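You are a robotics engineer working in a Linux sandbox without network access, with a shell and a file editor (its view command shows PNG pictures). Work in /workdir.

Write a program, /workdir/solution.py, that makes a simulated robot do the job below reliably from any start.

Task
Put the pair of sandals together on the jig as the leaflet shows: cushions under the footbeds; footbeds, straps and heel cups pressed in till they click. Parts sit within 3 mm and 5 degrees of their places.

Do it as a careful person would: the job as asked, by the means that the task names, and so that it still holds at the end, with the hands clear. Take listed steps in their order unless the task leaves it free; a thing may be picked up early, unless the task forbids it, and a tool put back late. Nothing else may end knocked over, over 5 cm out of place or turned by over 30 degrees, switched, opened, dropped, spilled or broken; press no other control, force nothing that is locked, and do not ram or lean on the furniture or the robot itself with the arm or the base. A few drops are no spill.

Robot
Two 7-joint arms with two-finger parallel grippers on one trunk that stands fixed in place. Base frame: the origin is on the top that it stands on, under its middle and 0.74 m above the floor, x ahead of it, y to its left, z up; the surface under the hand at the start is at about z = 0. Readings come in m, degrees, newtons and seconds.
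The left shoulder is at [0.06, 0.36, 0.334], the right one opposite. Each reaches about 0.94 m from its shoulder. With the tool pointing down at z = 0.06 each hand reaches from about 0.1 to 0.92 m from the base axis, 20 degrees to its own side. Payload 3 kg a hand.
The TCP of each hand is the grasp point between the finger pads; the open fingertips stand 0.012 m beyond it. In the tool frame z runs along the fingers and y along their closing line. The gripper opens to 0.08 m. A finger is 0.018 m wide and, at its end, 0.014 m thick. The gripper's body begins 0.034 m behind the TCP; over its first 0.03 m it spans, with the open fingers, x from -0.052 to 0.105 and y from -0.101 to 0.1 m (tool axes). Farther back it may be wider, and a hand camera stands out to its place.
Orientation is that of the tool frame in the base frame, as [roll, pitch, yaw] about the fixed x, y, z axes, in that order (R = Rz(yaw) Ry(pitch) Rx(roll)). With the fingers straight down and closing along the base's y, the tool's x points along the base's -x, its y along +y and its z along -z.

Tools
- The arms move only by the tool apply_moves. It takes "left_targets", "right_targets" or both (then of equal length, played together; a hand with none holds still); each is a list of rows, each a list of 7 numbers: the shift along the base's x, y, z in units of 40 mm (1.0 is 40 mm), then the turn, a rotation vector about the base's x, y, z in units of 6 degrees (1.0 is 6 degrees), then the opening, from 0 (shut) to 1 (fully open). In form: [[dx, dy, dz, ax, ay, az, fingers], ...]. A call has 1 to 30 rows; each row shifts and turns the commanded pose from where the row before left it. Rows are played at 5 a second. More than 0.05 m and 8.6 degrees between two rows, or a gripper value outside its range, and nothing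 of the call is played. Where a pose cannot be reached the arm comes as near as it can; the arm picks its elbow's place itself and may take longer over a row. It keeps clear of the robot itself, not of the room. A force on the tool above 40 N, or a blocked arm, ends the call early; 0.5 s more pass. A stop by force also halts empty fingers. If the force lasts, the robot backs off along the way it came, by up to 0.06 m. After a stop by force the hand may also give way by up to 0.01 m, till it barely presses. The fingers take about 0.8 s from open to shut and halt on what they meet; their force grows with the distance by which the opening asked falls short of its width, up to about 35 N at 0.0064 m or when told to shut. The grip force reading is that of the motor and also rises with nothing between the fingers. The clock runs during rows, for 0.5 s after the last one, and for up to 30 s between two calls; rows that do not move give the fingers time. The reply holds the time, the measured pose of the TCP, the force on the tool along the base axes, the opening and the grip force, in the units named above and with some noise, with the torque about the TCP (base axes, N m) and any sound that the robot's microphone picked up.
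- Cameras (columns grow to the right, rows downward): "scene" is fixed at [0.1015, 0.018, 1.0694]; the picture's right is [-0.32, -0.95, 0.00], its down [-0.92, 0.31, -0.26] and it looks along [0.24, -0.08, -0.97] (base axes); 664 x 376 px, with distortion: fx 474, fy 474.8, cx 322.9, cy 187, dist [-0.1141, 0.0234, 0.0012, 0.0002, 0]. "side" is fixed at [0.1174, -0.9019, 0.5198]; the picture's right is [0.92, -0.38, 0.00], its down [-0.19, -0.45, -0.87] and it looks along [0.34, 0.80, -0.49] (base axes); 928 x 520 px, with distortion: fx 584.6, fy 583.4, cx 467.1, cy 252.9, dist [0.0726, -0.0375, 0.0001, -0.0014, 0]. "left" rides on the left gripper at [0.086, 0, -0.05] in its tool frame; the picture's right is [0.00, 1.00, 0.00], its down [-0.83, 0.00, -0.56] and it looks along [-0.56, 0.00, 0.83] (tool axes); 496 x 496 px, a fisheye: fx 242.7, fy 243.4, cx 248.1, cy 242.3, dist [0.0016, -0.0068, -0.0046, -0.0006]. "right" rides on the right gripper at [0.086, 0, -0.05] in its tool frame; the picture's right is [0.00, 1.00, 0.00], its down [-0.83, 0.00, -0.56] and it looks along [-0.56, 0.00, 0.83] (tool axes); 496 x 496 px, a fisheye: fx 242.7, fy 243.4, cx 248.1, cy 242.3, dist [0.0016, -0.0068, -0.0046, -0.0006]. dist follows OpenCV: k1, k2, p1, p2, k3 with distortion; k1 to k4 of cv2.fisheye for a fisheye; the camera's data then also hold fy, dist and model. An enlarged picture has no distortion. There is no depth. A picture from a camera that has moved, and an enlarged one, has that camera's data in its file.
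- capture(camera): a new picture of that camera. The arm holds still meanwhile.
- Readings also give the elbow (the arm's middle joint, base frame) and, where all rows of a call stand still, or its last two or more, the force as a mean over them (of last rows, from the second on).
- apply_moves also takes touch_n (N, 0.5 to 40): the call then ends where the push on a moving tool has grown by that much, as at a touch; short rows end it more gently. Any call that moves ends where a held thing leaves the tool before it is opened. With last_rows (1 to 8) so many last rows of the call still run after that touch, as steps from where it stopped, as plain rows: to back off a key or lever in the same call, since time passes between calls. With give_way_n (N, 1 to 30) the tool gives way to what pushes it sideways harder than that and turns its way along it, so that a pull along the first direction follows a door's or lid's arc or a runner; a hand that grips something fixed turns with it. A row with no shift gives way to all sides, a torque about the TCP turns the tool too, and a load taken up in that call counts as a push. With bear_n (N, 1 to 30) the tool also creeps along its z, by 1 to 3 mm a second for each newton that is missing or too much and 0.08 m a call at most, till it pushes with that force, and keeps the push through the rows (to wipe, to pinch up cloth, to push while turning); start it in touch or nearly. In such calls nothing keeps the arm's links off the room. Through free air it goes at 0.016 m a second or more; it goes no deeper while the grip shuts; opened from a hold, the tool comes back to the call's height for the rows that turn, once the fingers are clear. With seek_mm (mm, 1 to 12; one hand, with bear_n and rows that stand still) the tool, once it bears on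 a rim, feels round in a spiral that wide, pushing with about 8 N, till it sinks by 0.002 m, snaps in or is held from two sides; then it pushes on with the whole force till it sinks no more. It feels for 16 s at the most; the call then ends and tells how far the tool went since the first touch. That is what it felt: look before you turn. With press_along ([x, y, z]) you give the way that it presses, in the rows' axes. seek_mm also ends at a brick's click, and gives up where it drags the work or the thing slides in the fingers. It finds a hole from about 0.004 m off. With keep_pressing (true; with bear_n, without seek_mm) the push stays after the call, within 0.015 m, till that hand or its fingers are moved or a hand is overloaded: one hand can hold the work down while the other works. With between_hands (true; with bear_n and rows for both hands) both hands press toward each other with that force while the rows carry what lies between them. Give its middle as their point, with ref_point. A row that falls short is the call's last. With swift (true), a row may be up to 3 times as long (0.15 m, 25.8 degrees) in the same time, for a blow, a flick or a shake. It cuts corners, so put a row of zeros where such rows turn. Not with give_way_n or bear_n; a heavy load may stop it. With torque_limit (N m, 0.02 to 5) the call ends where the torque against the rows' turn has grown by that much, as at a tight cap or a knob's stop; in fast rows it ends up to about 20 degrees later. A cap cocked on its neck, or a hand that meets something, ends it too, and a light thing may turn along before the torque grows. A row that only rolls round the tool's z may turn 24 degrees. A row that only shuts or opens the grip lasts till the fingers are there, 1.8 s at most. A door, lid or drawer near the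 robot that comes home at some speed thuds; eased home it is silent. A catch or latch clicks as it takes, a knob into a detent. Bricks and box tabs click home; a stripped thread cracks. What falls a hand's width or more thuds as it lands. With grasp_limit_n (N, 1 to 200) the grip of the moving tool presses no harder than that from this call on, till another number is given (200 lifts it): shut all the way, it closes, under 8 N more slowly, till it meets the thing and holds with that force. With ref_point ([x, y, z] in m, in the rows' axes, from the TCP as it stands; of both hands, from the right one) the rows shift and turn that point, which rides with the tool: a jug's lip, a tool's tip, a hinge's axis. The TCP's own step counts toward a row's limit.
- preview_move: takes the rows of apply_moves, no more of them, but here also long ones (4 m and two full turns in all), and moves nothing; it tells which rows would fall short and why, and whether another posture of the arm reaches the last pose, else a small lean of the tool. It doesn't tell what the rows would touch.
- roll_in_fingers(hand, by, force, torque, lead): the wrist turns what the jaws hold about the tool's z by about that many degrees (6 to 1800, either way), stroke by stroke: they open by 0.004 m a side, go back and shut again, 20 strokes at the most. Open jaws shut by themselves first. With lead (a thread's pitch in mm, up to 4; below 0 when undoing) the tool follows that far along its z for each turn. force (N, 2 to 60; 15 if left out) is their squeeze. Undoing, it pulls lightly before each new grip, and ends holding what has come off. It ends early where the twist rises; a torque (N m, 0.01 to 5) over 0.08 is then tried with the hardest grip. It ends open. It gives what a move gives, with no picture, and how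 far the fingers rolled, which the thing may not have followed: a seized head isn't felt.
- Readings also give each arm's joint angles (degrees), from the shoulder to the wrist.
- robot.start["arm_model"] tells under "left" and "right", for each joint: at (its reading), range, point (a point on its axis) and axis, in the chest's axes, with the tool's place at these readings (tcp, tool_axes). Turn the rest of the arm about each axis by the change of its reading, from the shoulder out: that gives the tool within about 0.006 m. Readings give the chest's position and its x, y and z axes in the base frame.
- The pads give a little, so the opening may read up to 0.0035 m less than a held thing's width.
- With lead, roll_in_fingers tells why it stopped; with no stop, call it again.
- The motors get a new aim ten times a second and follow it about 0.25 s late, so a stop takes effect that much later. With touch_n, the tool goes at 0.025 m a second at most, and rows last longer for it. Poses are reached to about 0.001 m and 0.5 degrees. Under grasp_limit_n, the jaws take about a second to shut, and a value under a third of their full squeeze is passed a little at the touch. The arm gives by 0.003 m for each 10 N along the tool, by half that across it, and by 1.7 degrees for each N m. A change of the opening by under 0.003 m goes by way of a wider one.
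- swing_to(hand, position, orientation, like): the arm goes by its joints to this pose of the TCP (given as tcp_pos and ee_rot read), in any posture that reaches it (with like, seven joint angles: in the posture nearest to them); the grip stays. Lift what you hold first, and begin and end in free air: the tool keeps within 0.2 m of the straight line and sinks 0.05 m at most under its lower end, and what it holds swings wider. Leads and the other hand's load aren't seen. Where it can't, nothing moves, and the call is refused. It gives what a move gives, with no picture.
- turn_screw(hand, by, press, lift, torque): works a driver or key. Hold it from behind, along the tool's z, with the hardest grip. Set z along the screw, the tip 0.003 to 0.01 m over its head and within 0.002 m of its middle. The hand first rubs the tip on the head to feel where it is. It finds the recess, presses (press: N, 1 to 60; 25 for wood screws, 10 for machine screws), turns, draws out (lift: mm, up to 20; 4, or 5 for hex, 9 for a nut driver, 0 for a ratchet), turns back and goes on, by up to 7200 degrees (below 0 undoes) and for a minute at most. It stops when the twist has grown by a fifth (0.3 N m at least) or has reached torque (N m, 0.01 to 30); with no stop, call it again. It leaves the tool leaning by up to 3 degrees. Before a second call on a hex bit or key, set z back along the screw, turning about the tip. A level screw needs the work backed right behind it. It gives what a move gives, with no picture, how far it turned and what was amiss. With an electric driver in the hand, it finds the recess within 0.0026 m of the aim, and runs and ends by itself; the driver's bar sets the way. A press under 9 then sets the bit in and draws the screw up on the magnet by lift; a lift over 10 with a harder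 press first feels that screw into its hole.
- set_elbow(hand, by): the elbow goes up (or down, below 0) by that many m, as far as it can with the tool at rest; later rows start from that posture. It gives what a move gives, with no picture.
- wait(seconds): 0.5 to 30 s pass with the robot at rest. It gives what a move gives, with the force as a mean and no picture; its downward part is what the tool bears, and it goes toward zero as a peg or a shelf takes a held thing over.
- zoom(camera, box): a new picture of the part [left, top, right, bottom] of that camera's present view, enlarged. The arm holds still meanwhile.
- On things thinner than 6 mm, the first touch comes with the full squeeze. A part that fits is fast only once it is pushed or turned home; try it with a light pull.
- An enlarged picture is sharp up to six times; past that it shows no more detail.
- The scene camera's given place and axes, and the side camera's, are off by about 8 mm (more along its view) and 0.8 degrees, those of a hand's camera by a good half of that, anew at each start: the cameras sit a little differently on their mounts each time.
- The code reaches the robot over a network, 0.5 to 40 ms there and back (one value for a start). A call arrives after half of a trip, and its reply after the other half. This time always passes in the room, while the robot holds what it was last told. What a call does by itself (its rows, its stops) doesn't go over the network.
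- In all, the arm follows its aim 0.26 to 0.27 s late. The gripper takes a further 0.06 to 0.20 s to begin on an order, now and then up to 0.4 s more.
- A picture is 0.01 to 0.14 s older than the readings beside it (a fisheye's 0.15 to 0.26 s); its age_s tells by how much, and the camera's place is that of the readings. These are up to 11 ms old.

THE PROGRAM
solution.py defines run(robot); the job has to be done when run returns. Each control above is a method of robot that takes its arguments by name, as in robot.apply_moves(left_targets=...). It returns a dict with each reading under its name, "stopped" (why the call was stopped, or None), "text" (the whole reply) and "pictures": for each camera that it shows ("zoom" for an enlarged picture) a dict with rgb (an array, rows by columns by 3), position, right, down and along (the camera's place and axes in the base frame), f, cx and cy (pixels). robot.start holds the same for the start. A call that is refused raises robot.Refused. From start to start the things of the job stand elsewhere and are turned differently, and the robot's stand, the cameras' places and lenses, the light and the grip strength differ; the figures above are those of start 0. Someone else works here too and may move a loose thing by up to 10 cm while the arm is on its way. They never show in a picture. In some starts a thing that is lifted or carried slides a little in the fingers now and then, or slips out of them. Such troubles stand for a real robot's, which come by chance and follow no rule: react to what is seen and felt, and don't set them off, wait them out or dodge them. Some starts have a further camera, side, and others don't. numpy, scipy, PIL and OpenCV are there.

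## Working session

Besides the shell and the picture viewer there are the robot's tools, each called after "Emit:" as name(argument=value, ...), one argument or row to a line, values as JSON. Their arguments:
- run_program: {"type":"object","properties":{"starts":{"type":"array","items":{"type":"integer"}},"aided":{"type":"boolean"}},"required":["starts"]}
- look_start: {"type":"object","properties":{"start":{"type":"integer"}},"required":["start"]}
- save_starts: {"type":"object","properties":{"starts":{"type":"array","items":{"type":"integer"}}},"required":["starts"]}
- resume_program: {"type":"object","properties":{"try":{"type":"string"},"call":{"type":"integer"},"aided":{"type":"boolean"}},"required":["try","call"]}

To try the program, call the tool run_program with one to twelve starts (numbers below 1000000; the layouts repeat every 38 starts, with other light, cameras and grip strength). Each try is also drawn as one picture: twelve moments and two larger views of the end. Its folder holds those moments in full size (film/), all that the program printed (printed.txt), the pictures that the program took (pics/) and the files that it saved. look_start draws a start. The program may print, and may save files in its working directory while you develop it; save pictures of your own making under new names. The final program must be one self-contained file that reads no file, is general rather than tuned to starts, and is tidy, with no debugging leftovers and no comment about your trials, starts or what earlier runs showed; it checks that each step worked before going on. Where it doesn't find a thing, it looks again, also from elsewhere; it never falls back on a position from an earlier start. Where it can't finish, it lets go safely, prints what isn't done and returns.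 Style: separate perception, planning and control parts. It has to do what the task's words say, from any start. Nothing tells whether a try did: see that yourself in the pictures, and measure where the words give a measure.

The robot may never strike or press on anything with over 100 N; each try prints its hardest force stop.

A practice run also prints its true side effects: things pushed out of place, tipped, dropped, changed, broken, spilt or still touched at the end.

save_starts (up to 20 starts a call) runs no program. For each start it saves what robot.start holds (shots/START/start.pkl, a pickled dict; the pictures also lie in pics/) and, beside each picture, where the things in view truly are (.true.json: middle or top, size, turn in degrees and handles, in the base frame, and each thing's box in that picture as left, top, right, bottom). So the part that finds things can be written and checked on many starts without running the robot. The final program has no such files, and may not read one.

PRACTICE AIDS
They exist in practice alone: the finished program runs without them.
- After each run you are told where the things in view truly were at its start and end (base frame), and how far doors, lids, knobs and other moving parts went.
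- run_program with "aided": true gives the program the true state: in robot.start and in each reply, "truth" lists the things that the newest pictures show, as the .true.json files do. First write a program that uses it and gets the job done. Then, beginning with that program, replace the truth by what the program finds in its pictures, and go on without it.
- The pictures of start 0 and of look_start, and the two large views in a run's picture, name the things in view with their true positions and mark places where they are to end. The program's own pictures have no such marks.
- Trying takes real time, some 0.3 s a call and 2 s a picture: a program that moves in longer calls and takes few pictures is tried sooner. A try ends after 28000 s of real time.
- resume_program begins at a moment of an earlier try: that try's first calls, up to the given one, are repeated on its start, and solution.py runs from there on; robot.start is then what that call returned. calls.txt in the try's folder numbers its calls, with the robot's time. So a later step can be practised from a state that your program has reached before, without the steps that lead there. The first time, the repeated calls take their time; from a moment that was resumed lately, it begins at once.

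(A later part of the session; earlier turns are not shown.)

Emit:
run_program(
  starts=[74,77,40,44,46,53,55,57,59,63,67,68],
  aided=true,
)

```text
start 74: the program ran to its end; ended at 1045 s after 911 calls; force stops 0; side effects: none; picture: runs/043_start74/film.png
truly, at the start (base frame, m): sandal jig middle [0.27, -0.391, 0.016], turned -1.0 degrees; left sandal sole middle [0.339, -0.21, 0.014], turned 2.0 degrees; heel cushion middle [0.094, -0.206, 0.005], turned -82.0 degrees; ball cushion middle [0.159, -0.049, 0.005], turned -106.0 degrees; right sandal sole middle [0.325, -0.568, 0.014], turned 0.0 degrees; heel cushion middle [0.498, -0.723, 0.005], turned 54.0 degrees; ball cushion middle [0.59, -0.649, 0.005], turned -172.0 degrees; left footbed middle [0.326, -0.118, 0.004], turned 0.0 degrees; toe strap middle [0.53, -0.011, 0.022], turned -96.0 degrees; instep strap middle [0.475, -0.112, 0.028], turned 55.0 degrees; ankle strap middle [0.494, -0.318, 0.032], turned -38.0 degrees; heel cup middle [0.432, -0.316, 0.026], turned -163.0 degrees; right footbed middle [0.136, -0.675, 0.004], turned 14.0 degrees; toe strap middle [0.474, -0.613, 0.022], turned 120.0 degrees; instep strap middle [0.18, -0.551, 0.028], turned 113.0 degrees; ankle strap middle [0.442, -0.479, 0.032], turned 26.0 degrees
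truly, at the end (base frame, m): sandal jig middle [0.27, -0.391, 0.016], turned -1.0 degrees; left sandal sole middle [0.216, -0.382, 0.035], turned 88.0 degrees; ball cushion middle [0.217, -0.342, 0.036], turned -76.0 degrees; right sandal sole middle [0.325, -0.383, 0.035], turned 88.0 degrees; heel cushion middle [0.322, -0.441, 0.036], turned 79.0 degrees; ball cushion middle [0.327, -0.343, 0.036], turned -158.0 degrees; left footbed middle [0.216, -0.382, 0.045], turned 88.0 degrees; toe strap middle [0.217, -0.34, 0.052], turned -92.0 degrees; instep strap middle [0.215, -0.382, 0.058], turned 88.0 degrees; ankle strap middle [0.214, -0.422, 0.062], turned -92.0 degrees; heel cup middle [0.213, -0.46, 0.056], turned 88.0 degrees; right footbed middle [0.325, -0.382, 0.045], turned 88.0 degrees; toe strap middle [0.327, -0.341, 0.052], turned 88.0 degrees; instep strap middle [0.325, -0.383, 0.058], turned 88.0 degrees; ankle strap middle [0.324, -0.423, 0.062], turned -92.0 degrees; heel cup middle [0.322, -0.46, 0.056], turned 88.0 degrees
Trying again: the left footbed slipped out of the fingers.
Both sandals are together.

start 77: the program ran to its end; ended at 780 s after 709 calls; force stops 0; side effects: none; picture: runs/043_start77/film.png
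truly, at the start (base frame, m): sandal jig middle [0.335, -0.39, 0.016], turned -90.0 degrees; left sandal sole middle [0.333, -0.214, 0.014], turned -1.0 degrees; heel cushion middle [0.258, -0.055, 0.005], turned -15.0 degrees; ball cushion middle [0.503, -0.05, 0.005], turned -38.0 degrees; right sandal sole middle [0.285, -0.575, 0.014], turned 5.0 degrees; heel cushion middle [0.354, -0.762, 0.005], turned -133.0 degrees; ball cushion middle [0.141, -0.672, 0.005], turned -12.0 degrees; left footbed middle [0.335, -0.122, 0.004], turned 0.0 degrees; toe strap middle [0.501, 0.013, 0.022], turned -101.0 degrees; instep strap middle [0.426, -0.061, 0.028], turned 92.0 degrees; ankle strap middle [0.489, -0.296, 0.032], turned 13.0 degrees; heel cup middle [0.517, -0.12, 0.026], turned 24.0 degrees; right footbed middle [0.465, -0.707, 0.004], turned 95.0 degrees; toe strap middle [0.278, -0.738, 0.022], turned 1.0 degrees; instep strap middle [0.495, -0.565, 0.028], turned -11.0 degrees; ankle strap middle [0.437, -0.56, 0.032], turned 8.0 degrees
truly, at the end (base frame, m): sandal jig middle [0.335, -0.39, 0.016], turned -90.0 degrees; left sandal sole middle [0.344, -0.335, 0.035], turned 0.0 degrees; heel cushion middle [0.287, -0.335, 0.036], turned -107.0 degrees; ball cushion middle [0.384, -0.334, 0.036], turned -129.0 degrees; right sandal sole middle [0.342, -0.446, 0.035], turned 0.0 degrees; heel cushion middle [0.284, -0.446, 0.036], turned -45.0 degrees; ball cushion middle [0.382, -0.446, 0.036], turned 78.0 degrees; left footbed middle [0.344, -0.335, 0.045], turned 0.0 degrees; toe strap middle [0.386, -0.334, 0.052], turned -180.0 degrees; instep strap middle [0.344, -0.334, 0.058], turned 0.0 degrees; ankle strap middle [0.304, -0.335, 0.062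], turned 0.0 degrees; heel cup middle [0.266, -0.335, 0.056], turned 0.0 degrees; right footbed middle [0.343, -0.446, 0.045], turned -1.0 degrees; toe strap middle [0.384, -0.446, 0.052], turned 0.0 degrees; instep strap middle [0.342, -0.446, 0.058], turned 0.0 degrees; ankle strap middle [0.302, -0.446, 0.062], turned 0.0 degrees
Both sandals are together.

start 40: the program ran to its end; ended at 873 s after 737 calls; force stops 0; side effects: none; picture: runs/043_start40/film.png
truly, at the start (base frame, m): sandal jig middle [0.285, -0.19, 0.016], turned -90.0 degrees; left sandal sole middle [0.278, -0.017, 0.014], turned -3.0 degrees; heel cushion middle [0.404, 0.185, 0.005], turned 35.0 degrees; ball cushion middle [0.145, 0.069, 0.005], turned 120.0 degrees; right sandal sole middle [0.238, -0.359, 0.014], turned 0.0 degrees; heel cushion middle [0.463, -0.478, 0.005], turned 53.0 degrees; ball cushion middle [0.279, -0.569, 0.005], turned -101.0 degrees; left footbed middle [0.276, 0.082, 0.004], turned 0.0 degrees; toe strap middle [0.435, 0.097, 0.022], turned -173.0 degrees; instep strap middle [0.513, 0.161, 0.028], turned 60.0 degrees; ankle strap middle [0.456, -0.18, 0.032], turned -9.0 degrees; heel cup middle [0.309, 0.159, 0.026], turned -35.0 degrees; right footbed middle [0.261, -0.49, 0.004], turned 0.0 degrees; toe strap middle [0.542, -0.404, 0.022], turned 18.0 degrees; instep strap middle [0.441, -0.339, 0.028], turned -10.0 degrees; ankle strap middle [0.445, -0.253, 0.032], turned 3.0 degrees
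truly, at the end (base frame, m): sandal jig middle [0.285, -0.19, 0.016], turned -90.0 degrees; left sandal sole middle [0.292, -0.135, 0.035], turned -1.0 degrees; heel cushion middle [0.234, -0.135, 0.036], turned -26.0 degrees; right sandal sole middle [0.293, -0.246, 0.035], turned 0.0 degrees; heel cushion middle [0.235, -0.246, 0.036], turned 84.0 degrees; ball cushion middle [0.333, -0.247, 0.036], turned 124.0 degrees; left footbed middle [0.292, -0.135, 0.045], turned -1.0 degrees; toe strap middle [0.334, -0.135, 0.052], turned 179.0 degrees; instep strap middle [0.292, -0.135, 0.058], turned -1.0 degrees; ankle strap middle [0.252, -0.134, 0.062], turned -1.0 degrees; heel cup middle [0.214, -0.134, 0.056], turned -1.0 degrees; right footbed middle [0.294, -0.246, 0.045], turned 0.0 degrees; toe strap middle [0.335, -0.246, 0.052], turned 180.0 degrees; instep strap middle [0.293, -0.246, 0.058], turned 0.0 degrees; ankle strap middle [0.253, -0.246, 0.062], turned 0.0 degrees; heel cup middle [0.215, -0.246, 0.056], turned 0.0 degrees
Trying again: the right sole slipped out of the fingers.
Both sandals are together.

start 44: the program ran to its end; ended at 853 s after 736 calls; force stops 0; side effects: none; picture: runs/043_start44/film.png
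truly, at the start (base frame, m): sandal jig middle [0.335, -0.19, 0.016], turned -90.0 degrees; left sandal sole middle [0.345, -0.02, 0.014], turned -2.0 degrees; heel cushion middle [0.107, -0.131, 0.005], turned 10.0 degrees; ball cushion middle [0.381, 0.071, 0.005], turned -134.0 degrees; right sandal sole middle [0.316, -0.365, 0.014], turned -4.0 degrees; heel cushion middle [0.172, -0.166, 0.005], turned 139.0 degrees; ball cushion middle [0.462, -0.519, 0.005], turned -115.0 degrees; left footbed middle [0.244, 0.116, 0.004], turned -3.0 degrees; toe strap middle [0.506, 0.152, 0.022], turned 103.0 degrees; instep strap middle [0.077, -0.052, 0.028], turned -83.0 degrees; ankle strap middle [0.486, -0.082, 0.032], turned 0.0 degrees; heel cup middle [0.433, 0.154, 0.026], turned 167.0 degrees; right footbed middle [0.305, -0.473, 0.004], turned 8.0 degrees; toe strap middle [0.602, -0.503, 0.022], turned 47.0 degrees; instep strap middle [0.467, -0.445, 0.028], turned -14.0 degrees; ankle strap middle [0.492, -0.338, 0.032], turned -16.0 degrees
truly, at the end (base frame, m): sandal jig middle [0.335, -0.19, 0.016], turned -90.0 degrees; left sandal sole middle [0.343, -0.133, 0.035], turned 0.0 degrees; heel cushion middle [0.286, -0.133, 0.036], turned 40.0 degrees; ball cushion middle [0.383, -0.133, 0.036], turned -164.0 degrees; right sandal sole middle [0.343, -0.247, 0.035], turned 0.0 degrees; heel cushion middle [0.285, -0.247, 0.036], turned -132.0 degrees; ball cushion middle [0.382, -0.247, 0.036], turned -176.0 degrees; left footbed middle [0.344, -0.133, 0.045], turned 0.0 degrees; toe strap middle [0.385, -0.133, 0.052], turned 180.0 degrees; instep strap middle [0.343, -0.133, 0.058], turned -180.0 degrees; ankle strap middle [0.303, -0.133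, 0.062], turned 0.0 degrees; heel cup middle [0.266, -0.133, 0.056], turned 0.0 degrees; right footbed middle [0.343, -0.247, 0.045], turned 0.0 degrees; toe strap middle [0.385, -0.247, 0.052], turned 0.0 degrees; instep strap middle [0.343, -0.247, 0.058], turned 0.0 degrees; ankle strap middle [0.303, -0.247, 0.062], turned 0.0 degrees
Trying again: the right footbed slipped out of the fingers.
Both sandals are together.

start 46: the program ran to its end; ended at 1065 s after 936 calls; force stops 1, the hardest at 40 N; side effects: none; picture: runs/043_start46/film.png
truly, at the start (base frame, m): sandal jig middle [0.335, 0.01, 0.016], turned -90.0 degrees; left sandal sole middle [0.349, 0.189, 0.014], turned -1.0 degrees; heel cushion middle [0.645, 0.277, 0.005], turned 52.0 degrees; ball cushion middle [0.358, 0.363, 0.005], turned -87.0 degrees; right sandal sole middle [0.325, -0.168, 0.014], turned 0.0 degrees; heel cushion middle [0.157, -0.288, 0.005], turned -5.0 degrees; ball cushion middle [0.237, -0.305, 0.005], turned 93.0 degrees; left footbed middle [0.326, 0.282, 0.004], turned 0.0 degrees; toe strap middle [0.543, 0.28, 0.022], turned 71.0 degrees; instep strap middle [0.496, -0.115, 0.028], turned 152.0 degrees; ankle strap middle [0.504, 0.133, 0.032], turned -19.0 degrees; heel cup middle [0.462, 0.352, 0.026], turned -22.0 degrees; right footbed middle [0.36, -0.261, 0.004], turned 0.0 degrees; toe strap middle [0.611, -0.322, 0.022], turned -168.0 degrees; instep strap middle [0.415, -0.332, 0.028], turned -75.0 degrees; ankle strap middle [0.51, -0.03, 0.032], turned 9.0 degrees
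truly, at the end (base frame, m): sandal jig middle [0.335, 0.01, 0.016], turned -90.0 degrees; left sandal sole middle [0.344, 0.065, 0.035], turned 1.0 degrees; heel cushion middle [0.287, 0.064, 0.036], turned -128.0 degrees; ball cushion middle [0.384, 0.065, 0.036], turned -86.0 degrees; right sandal sole middle [0.343, -0.045, 0.035], turned 0.0 degrees; heel cushion middle [0.286, -0.045, 0.036], turned -124.0 degrees; ball cushion middle [0.383, -0.045, 0.036], turned 93.0 degrees; left footbed middle [0.345, 0.065, 0.045], turned 0.0 degrees; toe strap middle [0.386, 0.066, 0.052], turned 1.0 degrees; instep strap middle [0.344, 0.065, 0.058], turned -179.0 degrees; ankle strap middle [0.304, 0.065, 0.062], turned 1.0 degrees; heel cup middle [0.267, 0.064, 0.056], turned 1.0 degrees; right footbed middle [0.344, -0.045, 0.045], turned 0.0 degrees; toe strap middle [0.385, -0.045, 0.052], turned 180.0 degrees; instep strap middle [0.343, -0.045, 0.058], turned 0.0 degrees; ankle strap middle [0.303, -0.045, 0.062], turned 0.0 degrees
Trying again: the heel cushion isn't where it was.
Trying again: the heel cushion doesn't sit right.
Trying again: the heel cushion isn't between the fingers as it should be.
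Trying again: the heel cushion doesn't go into its place.
Both sandals are together.

start 53: the program ran to its end; ended at 839 s after 752 calls; force stops 0; side effects: none; picture: runs/043_start53/film.png
truly, at the start (base frame, m): sandal jig middle [0.335, 0.01, 0.016], turned -90.0 degrees; left sandal sole middle [0.337, 0.187, 0.014], turned 0.0 degrees; heel cushion middle [0.182, 0.248, 0.005], turned 131.0 degrees; ball cushion middle [0.571, 0.297, 0.005], turned -179.0 degrees; right sandal sole middle [0.301, -0.167, 0.014], turned 0.0 degrees; heel cushion middle [0.176, -0.383, 0.005], turned -17.0 degrees; ball cushion middle [0.463, -0.247, 0.005], turned -17.0 degrees; left footbed middle [0.323, 0.296, 0.004], turned 12.0 degrees; toe strap middle [0.484, 0.335, 0.022], turned 37.0 degrees; instep strap middle [0.497, 0.17, 0.028], turned 14.0 degrees; ankle strap middle [0.505, 0.027, 0.032], turned 10.0 degrees; heel cup middle [0.611, 0.396, 0.026], turned -83.0 degrees; right footbed middle [0.232, -0.283, 0.004], turned -4.0 degrees; toe strap middle [0.375, -0.387, 0.022], turned 83.0 degrees; instep strap middle [0.446, -0.344, 0.028], turned -9.0 degrees; ankle strap middle [0.486, -0.079, 0.032], turned 0.0 degrees
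truly, at the end (base frame, m): sandal jig middle [0.335, 0.01, 0.016], turned -90.0 degrees; left sandal sole middle [0.343, 0.065, 0.035], turned 0.0 degrees; heel cushion middle [0.285, 0.065, 0.036], turned -169.0 degrees; ball cushion middle [0.382, 0.066, 0.036], turned -133.0 degrees; right sandal sole middle [0.343, -0.045, 0.035], turned 0.0 degrees; heel cushion middle [0.285, -0.044, 0.036], turned -20.0 degrees; ball cushion middle [0.383, -0.046, 0.036], turned -33.0 degrees; left footbed middle [0.343, 0.065, 0.045], turned 0.0 degrees; toe strap middle [0.385, 0.065, 0.052], turned 0.0 degrees; instep strap middle [0.343, 0.065, 0.058], turned 0.0 degrees; ankle strap middle [0.303, 0.065, 0.062], turned 0.0 degrees; heel cup middle [0.265, 0.065, 0.056], turned 0.0 degrees; right footbed middle [0.344, -0.045, 0.045], turned 0.0 degrees; toe strap middle [0.385, -0.045, 0.052], turned 179.0 degrees; instep strap middle [0.343, -0.045, 0.058], turned -1.0 degrees; ankle strap middle [0.303, -0.044, 0.062], turned -1.0 degrees
Trying again: the left sole isn't where it was.
Both sandals are together.

start 55: the program ran to its end; ended at 785 s after 724 calls; force stops 0; side effects: none; picture: runs/043_start55/film.png
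truly, at the start (base frame, m): sandal jig middle [0.335, 0.01, 0.016], turned -90.0 degrees; left sandal sole middle [0.367, 0.183, 0.014], turned 2.0 degrees; heel cushion middle [0.185, 0.134, 0.005], turned -171.0 degrees; ball cushion middle [0.178, 0.269, 0.005], turned -53.0 degrees; right sandal sole middle [0.325, -0.168, 0.014], turned 0.0 degrees; heel cushion middle [0.291, -0.342, 0.005], turned -7.0 degrees; ball cushion middle [0.103, -0.244, 0.005], turned -75.0 degrees; left footbed middle [0.326, 0.282, 0.004], turned 0.0 degrees; toe strap middle [0.536, 0.394, 0.022], turned 56.0 degrees; instep strap middle [0.558, 0.282, 0.028], turned 128.0 degrees; ankle strap middle [0.484, 0.078, 0.032], turned -9.0 degrees; heel cup middle [0.272, 0.357, 0.026], turned 178.0 degrees; right footbed middle [0.326, -0.273, 0.004], turned 0.0 degrees; toe strap middle [0.531, -0.352, 0.022], turned 104.0 degrees; instep strap middle [0.479, -0.18, 0.028], turned -74.0 degrees; ankle strap middle [0.507, -0.115, 0.032], turned -9.0 degrees
truly, at the end (base frame, m): sandal jig middle [0.335, 0.01, 0.016], turned -90.0 degrees; left sandal sole middle [0.343, 0.065, 0.035], turned -1.0 degrees; heel cushion middle [0.286, 0.066, 0.036], turned 128.0 degrees; ball cushion middle [0.383, 0.065, 0.036], turned -8.0 degrees; right sandal sole middle [0.344, -0.046, 0.035], turned 0.0 degrees; heel cushion middle [0.286, -0.047, 0.036], turned 174.0 degrees; ball cushion middle [0.383, -0.045, 0.036], turned 165.0 degrees; left footbed middle [0.344, 0.065, 0.045], turned 0.0 degrees; toe strap middle [0.385, 0.065, 0.052], turned -1.0 degrees; instep strap middle [0.343, 0.066, 0.058], turned 179.0 degrees; ankle strap middle [0.303, 0.066, 0.062], turned 0.0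 degrees; heel cup middle [0.266, 0.066, 0.056], turned -1.0 degrees; right footbed middle [0.344, -0.046, 0.045], turned 1.0 degrees; toe strap middle [0.386, -0.046, 0.052], turned -180.0 degrees; instep strap middle [0.344, -0.046, 0.058], turned 0.0 degrees; ankle strap middle [0.304, -0.046, 0.062], turned 0.0 degrees
Both sandals are together.

start 57: the program ran to its end; ended at 869 s after 774 calls; force stops 0; side effects: none; picture: runs/043_start57/film.png
truly, at the start (base frame, m): sandal jig middle [0.335, -0.39, 0.016], turned -90.0 degrees; left sandal sole middle [0.325, -0.212, 0.014], turned 0.0 degrees; heel cushion middle [0.169, 0.01, 0.005], turned -173.0 degrees; ball cushion middle [0.413, -0.014, 0.005], turned 8.0 degrees; right sandal sole middle [0.346, -0.568, 0.014], turned 2.0 degrees; heel cushion middle [0.49, -0.558, 0.005], turned 180.0 degrees; ball cushion middle [0.185, -0.616, 0.005], turned -75.0 degrees; left footbed middle [0.338, -0.092, 0.004], turned 6.0 degrees; toe strap middle [0.069, -0.123, 0.022], turned 23.0 degrees; instep strap middle [0.473, -0.204, 0.028], turned 118.0 degrees; ankle strap middle [0.495, -0.333, 0.032], turned 0.0 degrees; heel cup middle [0.624, -0.086, 0.026], turned -87.0 degrees; right footbed middle [0.135, -0.722, 0.004], turned 28.0 degrees; toe strap middle [0.477, -0.733, 0.022], turned -177.0 degrees; instep strap middle [0.645, -0.655, 0.028], turned 9.0 degrees; ankle strap middle [0.487, -0.442, 0.032], turned 11.0 degrees
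truly, at the end (base frame, m): sandal jig middle [0.335, -0.39, 0.016], turned -90.0 degrees; left sandal sole middle [0.343, -0.335, 0.035], turned 0.0 degrees; heel cushion middle [0.285, -0.334, 0.036], turned 157.0 degrees; ball cushion middle [0.383, -0.334, 0.036], turned 69.0 degrees; right sandal sole middle [0.343, -0.446, 0.035], turned 0.0 degrees; heel cushion middle [0.285, -0.447, 0.036], turned -92.0 degrees; ball cushion middle [0.383, -0.447, 0.036], turned 16.0 degrees; left footbed middle [0.344, -0.335, 0.045], turned 0.0 degrees; toe strap middle [0.385, -0.335, 0.052], turned 0.0 degrees; instep strap middle [0.343, -0.335, 0.058], turned 1.0 degrees; ankle strap middle [0.303, -0.335, 0.062], turned -180.0 degrees; heel cup middle [0.265, -0.335, 0.056], turned 0.0 degrees; right footbed middle [0.343, -0.446, 0.045], turned -1.0 degrees; toe strap middle [0.385, -0.447, 0.052], turned 180.0 degrees; instep strap middle [0.343, -0.447, 0.058], turned 0.0 degrees; ankle strap middle [0.303, -0.446, 0.062], turned 0.0 degrees
Both sandals are together.

start 59: the program ran to its end; ended at 920 s after 792 calls; force stops 0; side effects: none; picture: runs/043_start59/film.png
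truly, at the start (base frame, m): sandal jig middle [0.335, -0.29, 0.016], turned -90.0 degrees; left sandal sole middle [0.325, -0.112, 0.014], turned 0.0 degrees; heel cushion middle [0.451, 0.093, 0.005], turned -170.0 degrees; ball cushion middle [0.216, 0.115, 0.005], turned -9.0 degrees; right sandal sole middle [0.399, -0.466, 0.014], turned 3.0 degrees; heel cushion middle [0.135, -0.451, 0.005], turned 121.0 degrees; ball cushion middle [0.308, -0.662, 0.005], turned -159.0 degrees; left footbed middle [0.351, -0.011, 0.004], turned -1.0 degrees; toe strap middle [0.062, -0.137, 0.022], turned -83.0 degrees; instep strap middle [0.336, 0.066, 0.028], turned 136.0 degrees; ankle strap middle [0.488, -0.255, 0.032], turned -3.0 degrees; heel cup middle [0.486, 0.027, 0.026], turned -174.0 degrees; right footbed middle [0.345, -0.572, 0.004], turned 1.0 degrees; toe strap middle [0.091, -0.539, 0.022], turned 87.0 degrees; instep strap middle [0.525, -0.597, 0.028], turned 105.0 degrees; ankle strap middle [0.497, -0.375, 0.032], turned 0.0 degrees
truly, at the end (base frame, m): sandal jig middle [0.335, -0.29, 0.016], turned -90.0 degrees; left sandal sole middle [0.344, -0.235, 0.035], turned 0.0 degrees; heel cushion middle [0.286, -0.236, 0.036], turned -169.0 degrees; ball cushion middle [0.383, -0.234, 0.036], turned -84.0 degrees; right sandal sole middle [0.343, -0.346, 0.035], turned 0.0 degrees; heel cushion middle [0.285, -0.345, 0.036], turned 121.0 degrees; ball cushion middle [0.384, -0.346, 0.036], turned -85.0 degrees; left footbed middle [0.344, -0.235, 0.045], turned 1.0 degrees; toe strap middle [0.386, -0.234, 0.052], turned 0.0 degrees; instep strap middle [0.344, -0.235, 0.058], turned -180.0 degrees; ankle strap middle [0.304, -0.235,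 0.062], turned 0.0 degrees; heel cup middle [0.266, -0.235, 0.056], turned 0.0 degrees; right footbed middle [0.344, -0.346, 0.045], turned 0.0 degrees; toe strap middle [0.385, -0.346, 0.052], turned 0.0 degrees; instep strap middle [0.343, -0.346, 0.058], turned 180.0 degrees; ankle strap middle [0.303, -0.346, 0.062], turned 180.0 degrees
Trying again: the toe strap doesn't go into its place.
Trying again: the heel cup slipped out of the fingers.
Both sandals are together.

start 63: the program ran to its end; ended at 948 s after 839 calls; force stops 0; side effects: none; picture: runs/043_start63/film.png
truly, at the start (base frame, m): sandal jig middle [0.285, -0.24, 0.016], turned -90.0 degrees; left sandal sole middle [0.282, -0.063, 0.014], turned -2.0 degrees; heel cushion middle [0.53, 0.117, 0.005], turned -82.0 degrees; ball cushion middle [0.025, -0.097, 0.005], turned 151.0 degrees; right sandal sole middle [0.245, -0.418, 0.014], turned -2.0 degrees; heel cushion middle [0.033, -0.47, 0.005], turned -114.0 degrees; ball cushion middle [0.525, -0.541, 0.005], turned 165.0 degrees; left footbed middle [0.293, 0.075, 0.004], turned -13.0 degrees; toe strap middle [0.07, 0.162, 0.022], turned -179.0 degrees; instep strap middle [0.117, -0.033, 0.028], turned 114.0 degrees; ankle strap middle [0.446, -0.187, 0.032], turned 0.0 degrees; heel cup middle [0.53, 0.042, 0.026], turned -164.0 degrees; right footbed middle [0.28, -0.52, 0.004], turned 4.0 degrees; toe strap middle [0.087, -0.53, 0.022], turned 177.0 degrees; instep strap middle [0.411, -0.395, 0.028], turned -166.0 degrees; ankle strap middle [0.441, -0.275, 0.032], turned -16.0 degrees
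truly, at the end (base frame, m): sandal jig middle [0.285, -0.24, 0.016], turned -90.0 degrees; left sandal sole middle [0.293, -0.184, 0.035], turned -1.0 degrees; heel cushion middle [0.235, -0.183, 0.036], turned 155.0 degrees; ball cushion middle [0.332, -0.184, 0.036], turned -29.0 degrees; right sandal sole middle [0.294, -0.295, 0.035], turned -1.0 degrees; heel cushion middle [0.236, -0.294, 0.036], turned 33.0 degrees; ball cushion middle [0.334, -0.296, 0.036], turned -136.0 degrees; left footbed middle [0.294, -0.184, 0.045], turned -1.0 degrees; toe strap middle [0.335, -0.184, 0.052], turned 179.0 degrees; instep strap middle [0.293, -0.184, 0.058], turned 179.0 degrees; ankle strap middle [0.253, -0.183, 0.062], turned -1.0 degrees; heel cup middle [0.216, -0.183, 0.056], turned -1.0 degrees; right footbed middle [0.294, -0.295, 0.045], turned -1.0 degrees; toe strap middle [0.336, -0.296, 0.052], turned -1.0 degrees; instep strap middle [0.294, -0.295, 0.058], turned 179.0 degrees; ankle strap middle [0.254, -0.295, 0.062], turned 180.0 degrees
Both sandals are together.

start 67: the program ran to its end; ended at 820 s after 739 calls; force stops 0; side effects: none; picture: runs/043_start67/film.png
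truly, at the start (base frame, m): sandal jig middle [0.335, -0.04, 0.016], turned -90.0 degrees; left sandal sole middle [0.357, 0.134, 0.014], turned -2.0 degrees; heel cushion middle [0.212, 0.123, 0.005], turned 123.0 degrees; ball cushion middle [0.458, 0.293, 0.005], turned -20.0 degrees; right sandal sole middle [0.324, -0.21, 0.014], turned -1.0 degrees; heel cushion middle [0.247, -0.427, 0.005], turned -12.0 degrees; ball cushion middle [0.309, -0.387, 0.005], turned 13.0 degrees; left footbed middle [0.294, 0.239, 0.004], turned -3.0 degrees; toe strap middle [0.5, 0.15, 0.022], turned -12.0 degrees; instep strap middle [0.637, 0.208, 0.028], turned 157.0 degrees; ankle strap middle [0.497, 0.037, 0.032], turned 12.0 degrees; heel cup middle [0.538, 0.314, 0.026], turned -76.0 degrees; right footbed middle [0.316, -0.301, 0.004], turned 2.0 degrees; toe strap middle [0.437, -0.444, 0.022], turned -76.0 degrees; instep strap middle [0.582, -0.325, 0.028], turned 95.0 degrees; ankle strap middle [0.486, -0.075, 0.032], turned -1.0 degrees
truly, at the end (base frame, m): sandal jig middle [0.335, -0.04, 0.016], turned -90.0 degrees; left sandal sole middle [0.343, 0.015, 0.035], turned 0.0 degrees; heel cushion middle [0.286, 0.015, 0.036], turned 126.0 degrees; ball cushion middle [0.383, 0.015, 0.036], turned -80.0 degrees; right sandal sole middle [0.343, -0.095, 0.035], turned 0.0 degrees; heel cushion middle [0.285, -0.095, 0.036], turned -92.0 degrees; ball cushion middle [0.382, -0.095, 0.036], turned -2.0 degrees; left footbed middle [0.344, 0.015, 0.045], turned 0.0 degrees; toe strap middle [0.385, 0.015, 0.052], turned 0.0 degrees; instep strap middle [0.343, 0.015, 0.058], turned 1.0 degrees; ankle strap middle [0.303, 0.015, 0.062], turned 1.0 degrees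; heel cup middle [0.266, 0.014, 0.056], turned 0.0 degrees; right footbed middle [0.344, -0.095, 0.045], turned 0.0 degrees; toe strap middle [0.385, -0.095, 0.052], turned 180.0 degrees; instep strap middle [0.343, -0.095, 0.058], turned -180.0 degrees; ankle strap middle [0.303, -0.095, 0.062], turned 0.0 degrees
Trying again: the heel cushion slipped out of the fingers.
Trying again: the hand met something on its way down.
Both sandals are together.

start 68: the program ran to its end; ended at 872 s after 783 calls; force stops 0; side effects: none; picture: runs/043_start68/film.png
truly, at the start (base frame, m): sandal jig middle [0.285, -0.04, 0.016], turned -90.0 degrees; left sandal sole middle [0.264, 0.133, 0.014], turned -2.0 degrees; heel cushion middle [0.115, 0.015, 0.005], turned 75.0 degrees; ball cushion middle [0.472, 0.21, 0.005], turned -156.0 degrees; right sandal sole middle [0.273, -0.223, 0.014], turned -179.0 degrees; heel cushion middle [0.175, -0.365, 0.005], turned -60.0 degrees; ball cushion middle [0.067, -0.203, 0.005], turned -5.0 degrees; left footbed middle [0.275, 0.242, 0.004], turned 2.0 degrees; toe strap middle [0.509, 0.294, 0.022], turned 165.0 degrees; instep strap middle [0.432, 0.124, 0.028], turned 2.0 degrees; ankle strap middle [0.457, 0.045, 0.032], turned -7.0 degrees; heel cup middle [0.392, 0.346, 0.026], turned -29.0 degrees; right footbed middle [0.321, -0.315, 0.004], turned 179.0 degrees; toe strap middle [0.535, -0.381, 0.022], turned 100.0 degrees; instep strap middle [0.421, -0.228, 0.028], turned -49.0 degrees; ankle strap middle [0.444, -0.127, 0.032], turned -16.0 degrees
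truly, at the end (base frame, m): sandal jig middle [0.285, -0.04, 0.016], turned -90.0 degrees; left sandal sole middle [0.293, 0.015, 0.035], turned 0.0 degrees; heel cushion middle [0.235, 0.015, 0.036], turned 76.0 degrees; ball cushion middle [0.333, 0.014, 0.036], turned -111.0 degrees; right sandal sole middle [0.292, -0.096, 0.035], turned 0.0 degrees; heel cushion middle [0.235, -0.096, 0.036], turned -118.0 degrees; ball cushion middle [0.332, -0.096, 0.036], turned 42.0 degrees; left footbed middle [0.293, 0.015, 0.045], turned 0.0 degrees; toe strap middle [0.335, 0.015, 0.052], turned 180.0 degrees; instep strap middle [0.293, 0.015, 0.058], turned 0.0 degrees; ankle strap middle [0.253, 0.015, 0.062], turned 0.0 degrees; heel cup middle [0.215, 0.015, 0.056], turned 0.0 degrees; right footbed middle [0.293, -0.096, 0.045], turned 0.0 degrees; toe strap middle [0.334, -0.096, 0.052], turned -180.0 degrees; instep strap middle [0.292, -0.096, 0.058], turned -180.0 degrees; ankle strap middle [0.252, -0.096, 0.062], turned 0.0 degrees
Trying again: there is no room for the hand.
Both sandals are together.
```

```bash
cd /workdir/dev; cp -r src src_043; python endtruth.py 043; cd ../runs; grep -h "sits.* sole" 043_*/dev.txt | awk '$1>600' | cut -c1-150; grep -n "SETBACK\|====" 043_start46/dev.txt | cut -c1-160 | head -20
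```

```text
043_start40  13
043_start44  13
043_start46  13
043_start53  13
043_start55  13
043_start57  13
043_start59  13
043_start63  13
043_start67  13
043_start68  13
043_start74  13
043_start77  13
  859.0   #136 sits left sole e0.78 c0.69 s0.55 d [-0.5 -0.8 -0.1 -0.  -0.1 -0.6] TRUE-err [ 0.2 -0.3  0.1] yaw 0.3 tilt 0.1/0 
  868.0   #137 sits right sole e0.78 c0.72 s0.57 d [ 1.1  0.  -0.2 -0.  -0.2 -0.2] TRUE-err [ 0.6 -0.3 -0.1] yaw -0.3 tilt 0.2/0 
  836.8   #142 sits left sole e0.79 c0.76 s0.57 d [-0.   1.1 -0.  -0.2  0.   0.1] TRUE-err [ 0.3 -0.4  0.1] yaw 0.0 tilt 0.2/0 
  847.1   #143 sits right sole e0.72 c0.92 s0.59 d [-0.3 -0.   0.2  0.2  0.1 -0.2] TRUE-err [0.  0.5 0.3] yaw -0.2 tilt 0.2/0 
 1050.0   #175 sits left sole e0.77 c0.76 s0.56 d [ 0.8 -1.5  0.1 -0.  -0.   0.9] TRUE-err [ 0.5 -0.3  0.2] yaw -0.2 tilt 0.0/0 
 1061.5   #176 sits right sole e0.73 c0.74 s0.57 d [-0.   0.3  0.1 -0.2  0.   0.1] TRUE-err [ 0.5 -0.3  0.1] yaw -0.0 tilt 0.2/0 
  824.7   #135 sits left sole e0.77 c0.66 s0.56 d [-0.7 -1.2  0.   0.2 -0.   0.1] TRUE-err [-0.3  0.7  0.1] yaw 0.0 tilt 0.2/0 
  833.0   #136 sits right sole e0.79 c0.93 s0.57 d [-0.   0.4  0.1  0.  -0.  -0.3] TRUE-err [0.3 0.4 0.2] yaw -0.4 tilt 0.0/0 
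  768.2   #133 sits left sole e0.81 c0.82 s0.63 d [-0.4 -1.1  0.1  0.2 -0.1 -0.4] TRUE-err [-0.2  0.5  0. ] yaw 0.4 tilt 0.2/0 
  780.7   #134 sits right sole e0.77 c0.94 s0.62 d [ 0.7 -0.4  0.1  0.1  0.1  0.3] TRUE-err [-0.4  0.4 -0. ] yaw 0.1 tilt 0.1/0 
  855.5   #147 sits left sole e0.82 c0.70 s0.58 d [-0.5 -1.2 -0.2 -0.1 -0.1 -0.1] TRUE-err [0.3 0.1 0. ] yaw -0.1 tilt 0.1/0 
  863.1   #148 sits right sole e0.71 c0.93 s0.55 d [-0.4 -0.7  0.1  0.   0.1 -0.1] TRUE-err [ 0.4 -0.3  0.3] yaw -0.2 tilt 0.1/0 
  905.5   #146 sits left sole e0.75 c0.67 s0.58 d [ 0.5 -1.1  0.4  0.  -0.1  0.3] TRUE-err [-0.7  0.3  0.1] yaw 0.4 tilt 0.1/0 
  917.0   #147 sits right sole e0.81 c0.54 s0.59 d [ 0.1 -0.5  0.2 -0.2 -0.1 -0.1] TRUE-err [ 0.1  0.2 -0.1] yaw -0.1 tilt 0.3/0 
  932.3   #153 sits left sole e0.88 c0.83 s0.59 d [ 0.   0.3  0.   0.  -0.  -0.7] TRUE-err [ 0.2 -0.1  0.1] yaw 0.2 tilt 0.0/0 
  943.0   #154 sits right sole e0.78 c0.77 s0.55 d [ 0.7  1.  -0.4 -0.   0.  -0.7] TRUE-err [-0.2 -0.3 -0.4] yaw 0.2 tilt 0.0/0 
  804.6   #128 sits left sole e0.70 c0.51 s0.53 d [ 0.  -1.4  0.   0.1 -0.   0.4] TRUE-err [ 0.  -0.3  0.1] yaw 0.3 tilt 0.1/0 
  813.9   #129 sits right sole e0.81 c0.71 s0.58 d [ 0.1 -0.   0.1 -0.2  0.  -0.1] TRUE-err [ 0.1 -0.7  0.1] yaw -0.1 tilt 0.2/0 
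  852.1   #146 sits left sole e0.76 c0.77 s0.58 d [-0.9 -1.3  0.3  0.1 -0.1 -0. ] TRUE-err [-0.5 -0.3  0.4] yaw -0.2 tilt 0.1/0 
  867.7   #147 sits right sole e0.81 c0.69 s0.59 d [-0.7 -0.1  0.1 -0.1 -0.   0.6] TRUE-err [0.3 0.1 0.2] yaw 0.4 tilt 0.1/0 
 1032.4   #172 sits left sole e0.82 c0.78 s0.57 d [ 2.  -0.3 -0.   0.1  0.1 -0.5] TRUE-err [-0.4 -0.2  0.1] yaw 0.3 tilt 0.1/0 
 1040.8   #173 sits right sole e0.70 c0.67 s0.57 d [-0.5  1.7  0.3  0.1  0.3 -1.1] TRUE-err [0.  0.5 0.4] yaw -0.3 tilt 0.3/0 
  765.6   #129 sits left sole e0.83 c0.77 s0.57 d [ 0.6 -0.5  0.2  0.1  0.1  0.2] TRUE-err [-0.3  0.6  0.5] yaw 0.2 tilt 0.1/0 
  776.6   #130 sits right sole e0.79 c0.74 s0.57 d [-0.8 -0.  -0.  -0.1  0.   0.1] TRUE-err [0.3 0.3 0.2] yaw 0.1 tilt 0.1/0 
59:  150.6 step ======== left sole -1 real 318 cpu 48
87:  185.8 step ======== right sole 1 real 359 cpu 50
113:  219.0 step ======== heel cushion -1 real 399 cpu 52
149:  280.8 SETBACK in pick : the heel cushion isn't where it was [  -8.   18.   14.  126.   54.   27. -102.]
189:  346.8 SETBACK in insert : the heel cushion doesn't sit right [ -26.   13.   72.  154.   -4.   34. -130.]
203:  373.2 SETBACK in pick : the heel cushion isn't between the fingers as it should be [ 55.  13.   5. 141.  -3.  26.   7.]
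319:  556.5 SETBACK in insert : the heel cushion doesn't go into its place [103.  16. -39. 145. -22.  17.  86.]
330:  569.5 step ======== ball cushion -1 real 882 cpu 150
355:  599.3 step ======== heel cushion 1 real 912 cpu 152
384:  630.7 step ======== ball cushion 1 real 950 cpu 154
433:  680.2 step ======== left footbed -1 real 998 cpu 156
459:  711.0 step ======== right footbed 1 real 1030 cpu 157
485:  741.0 step ======== toe strap -1 real 1059 cpu 158
515:  774.7 step ======== toe strap 1 real 1091 cpu 158
542:  810.7 step ======== instep strap -1 real 1125 cpu 160
571:  841.9 step ======== instep strap 1 real 1157 cpu 161
601:  875.1 step ======== ankle strap -1 real 1185 cpu 161
626:  908.0 step ======== ankle strap 1 real 1213 cpu 163
660:  945.1 step ======== heel cup -1 real 1246 cpu 164
693:  979.9 step ======== heel cup 1 real 1276 cpu 164
```

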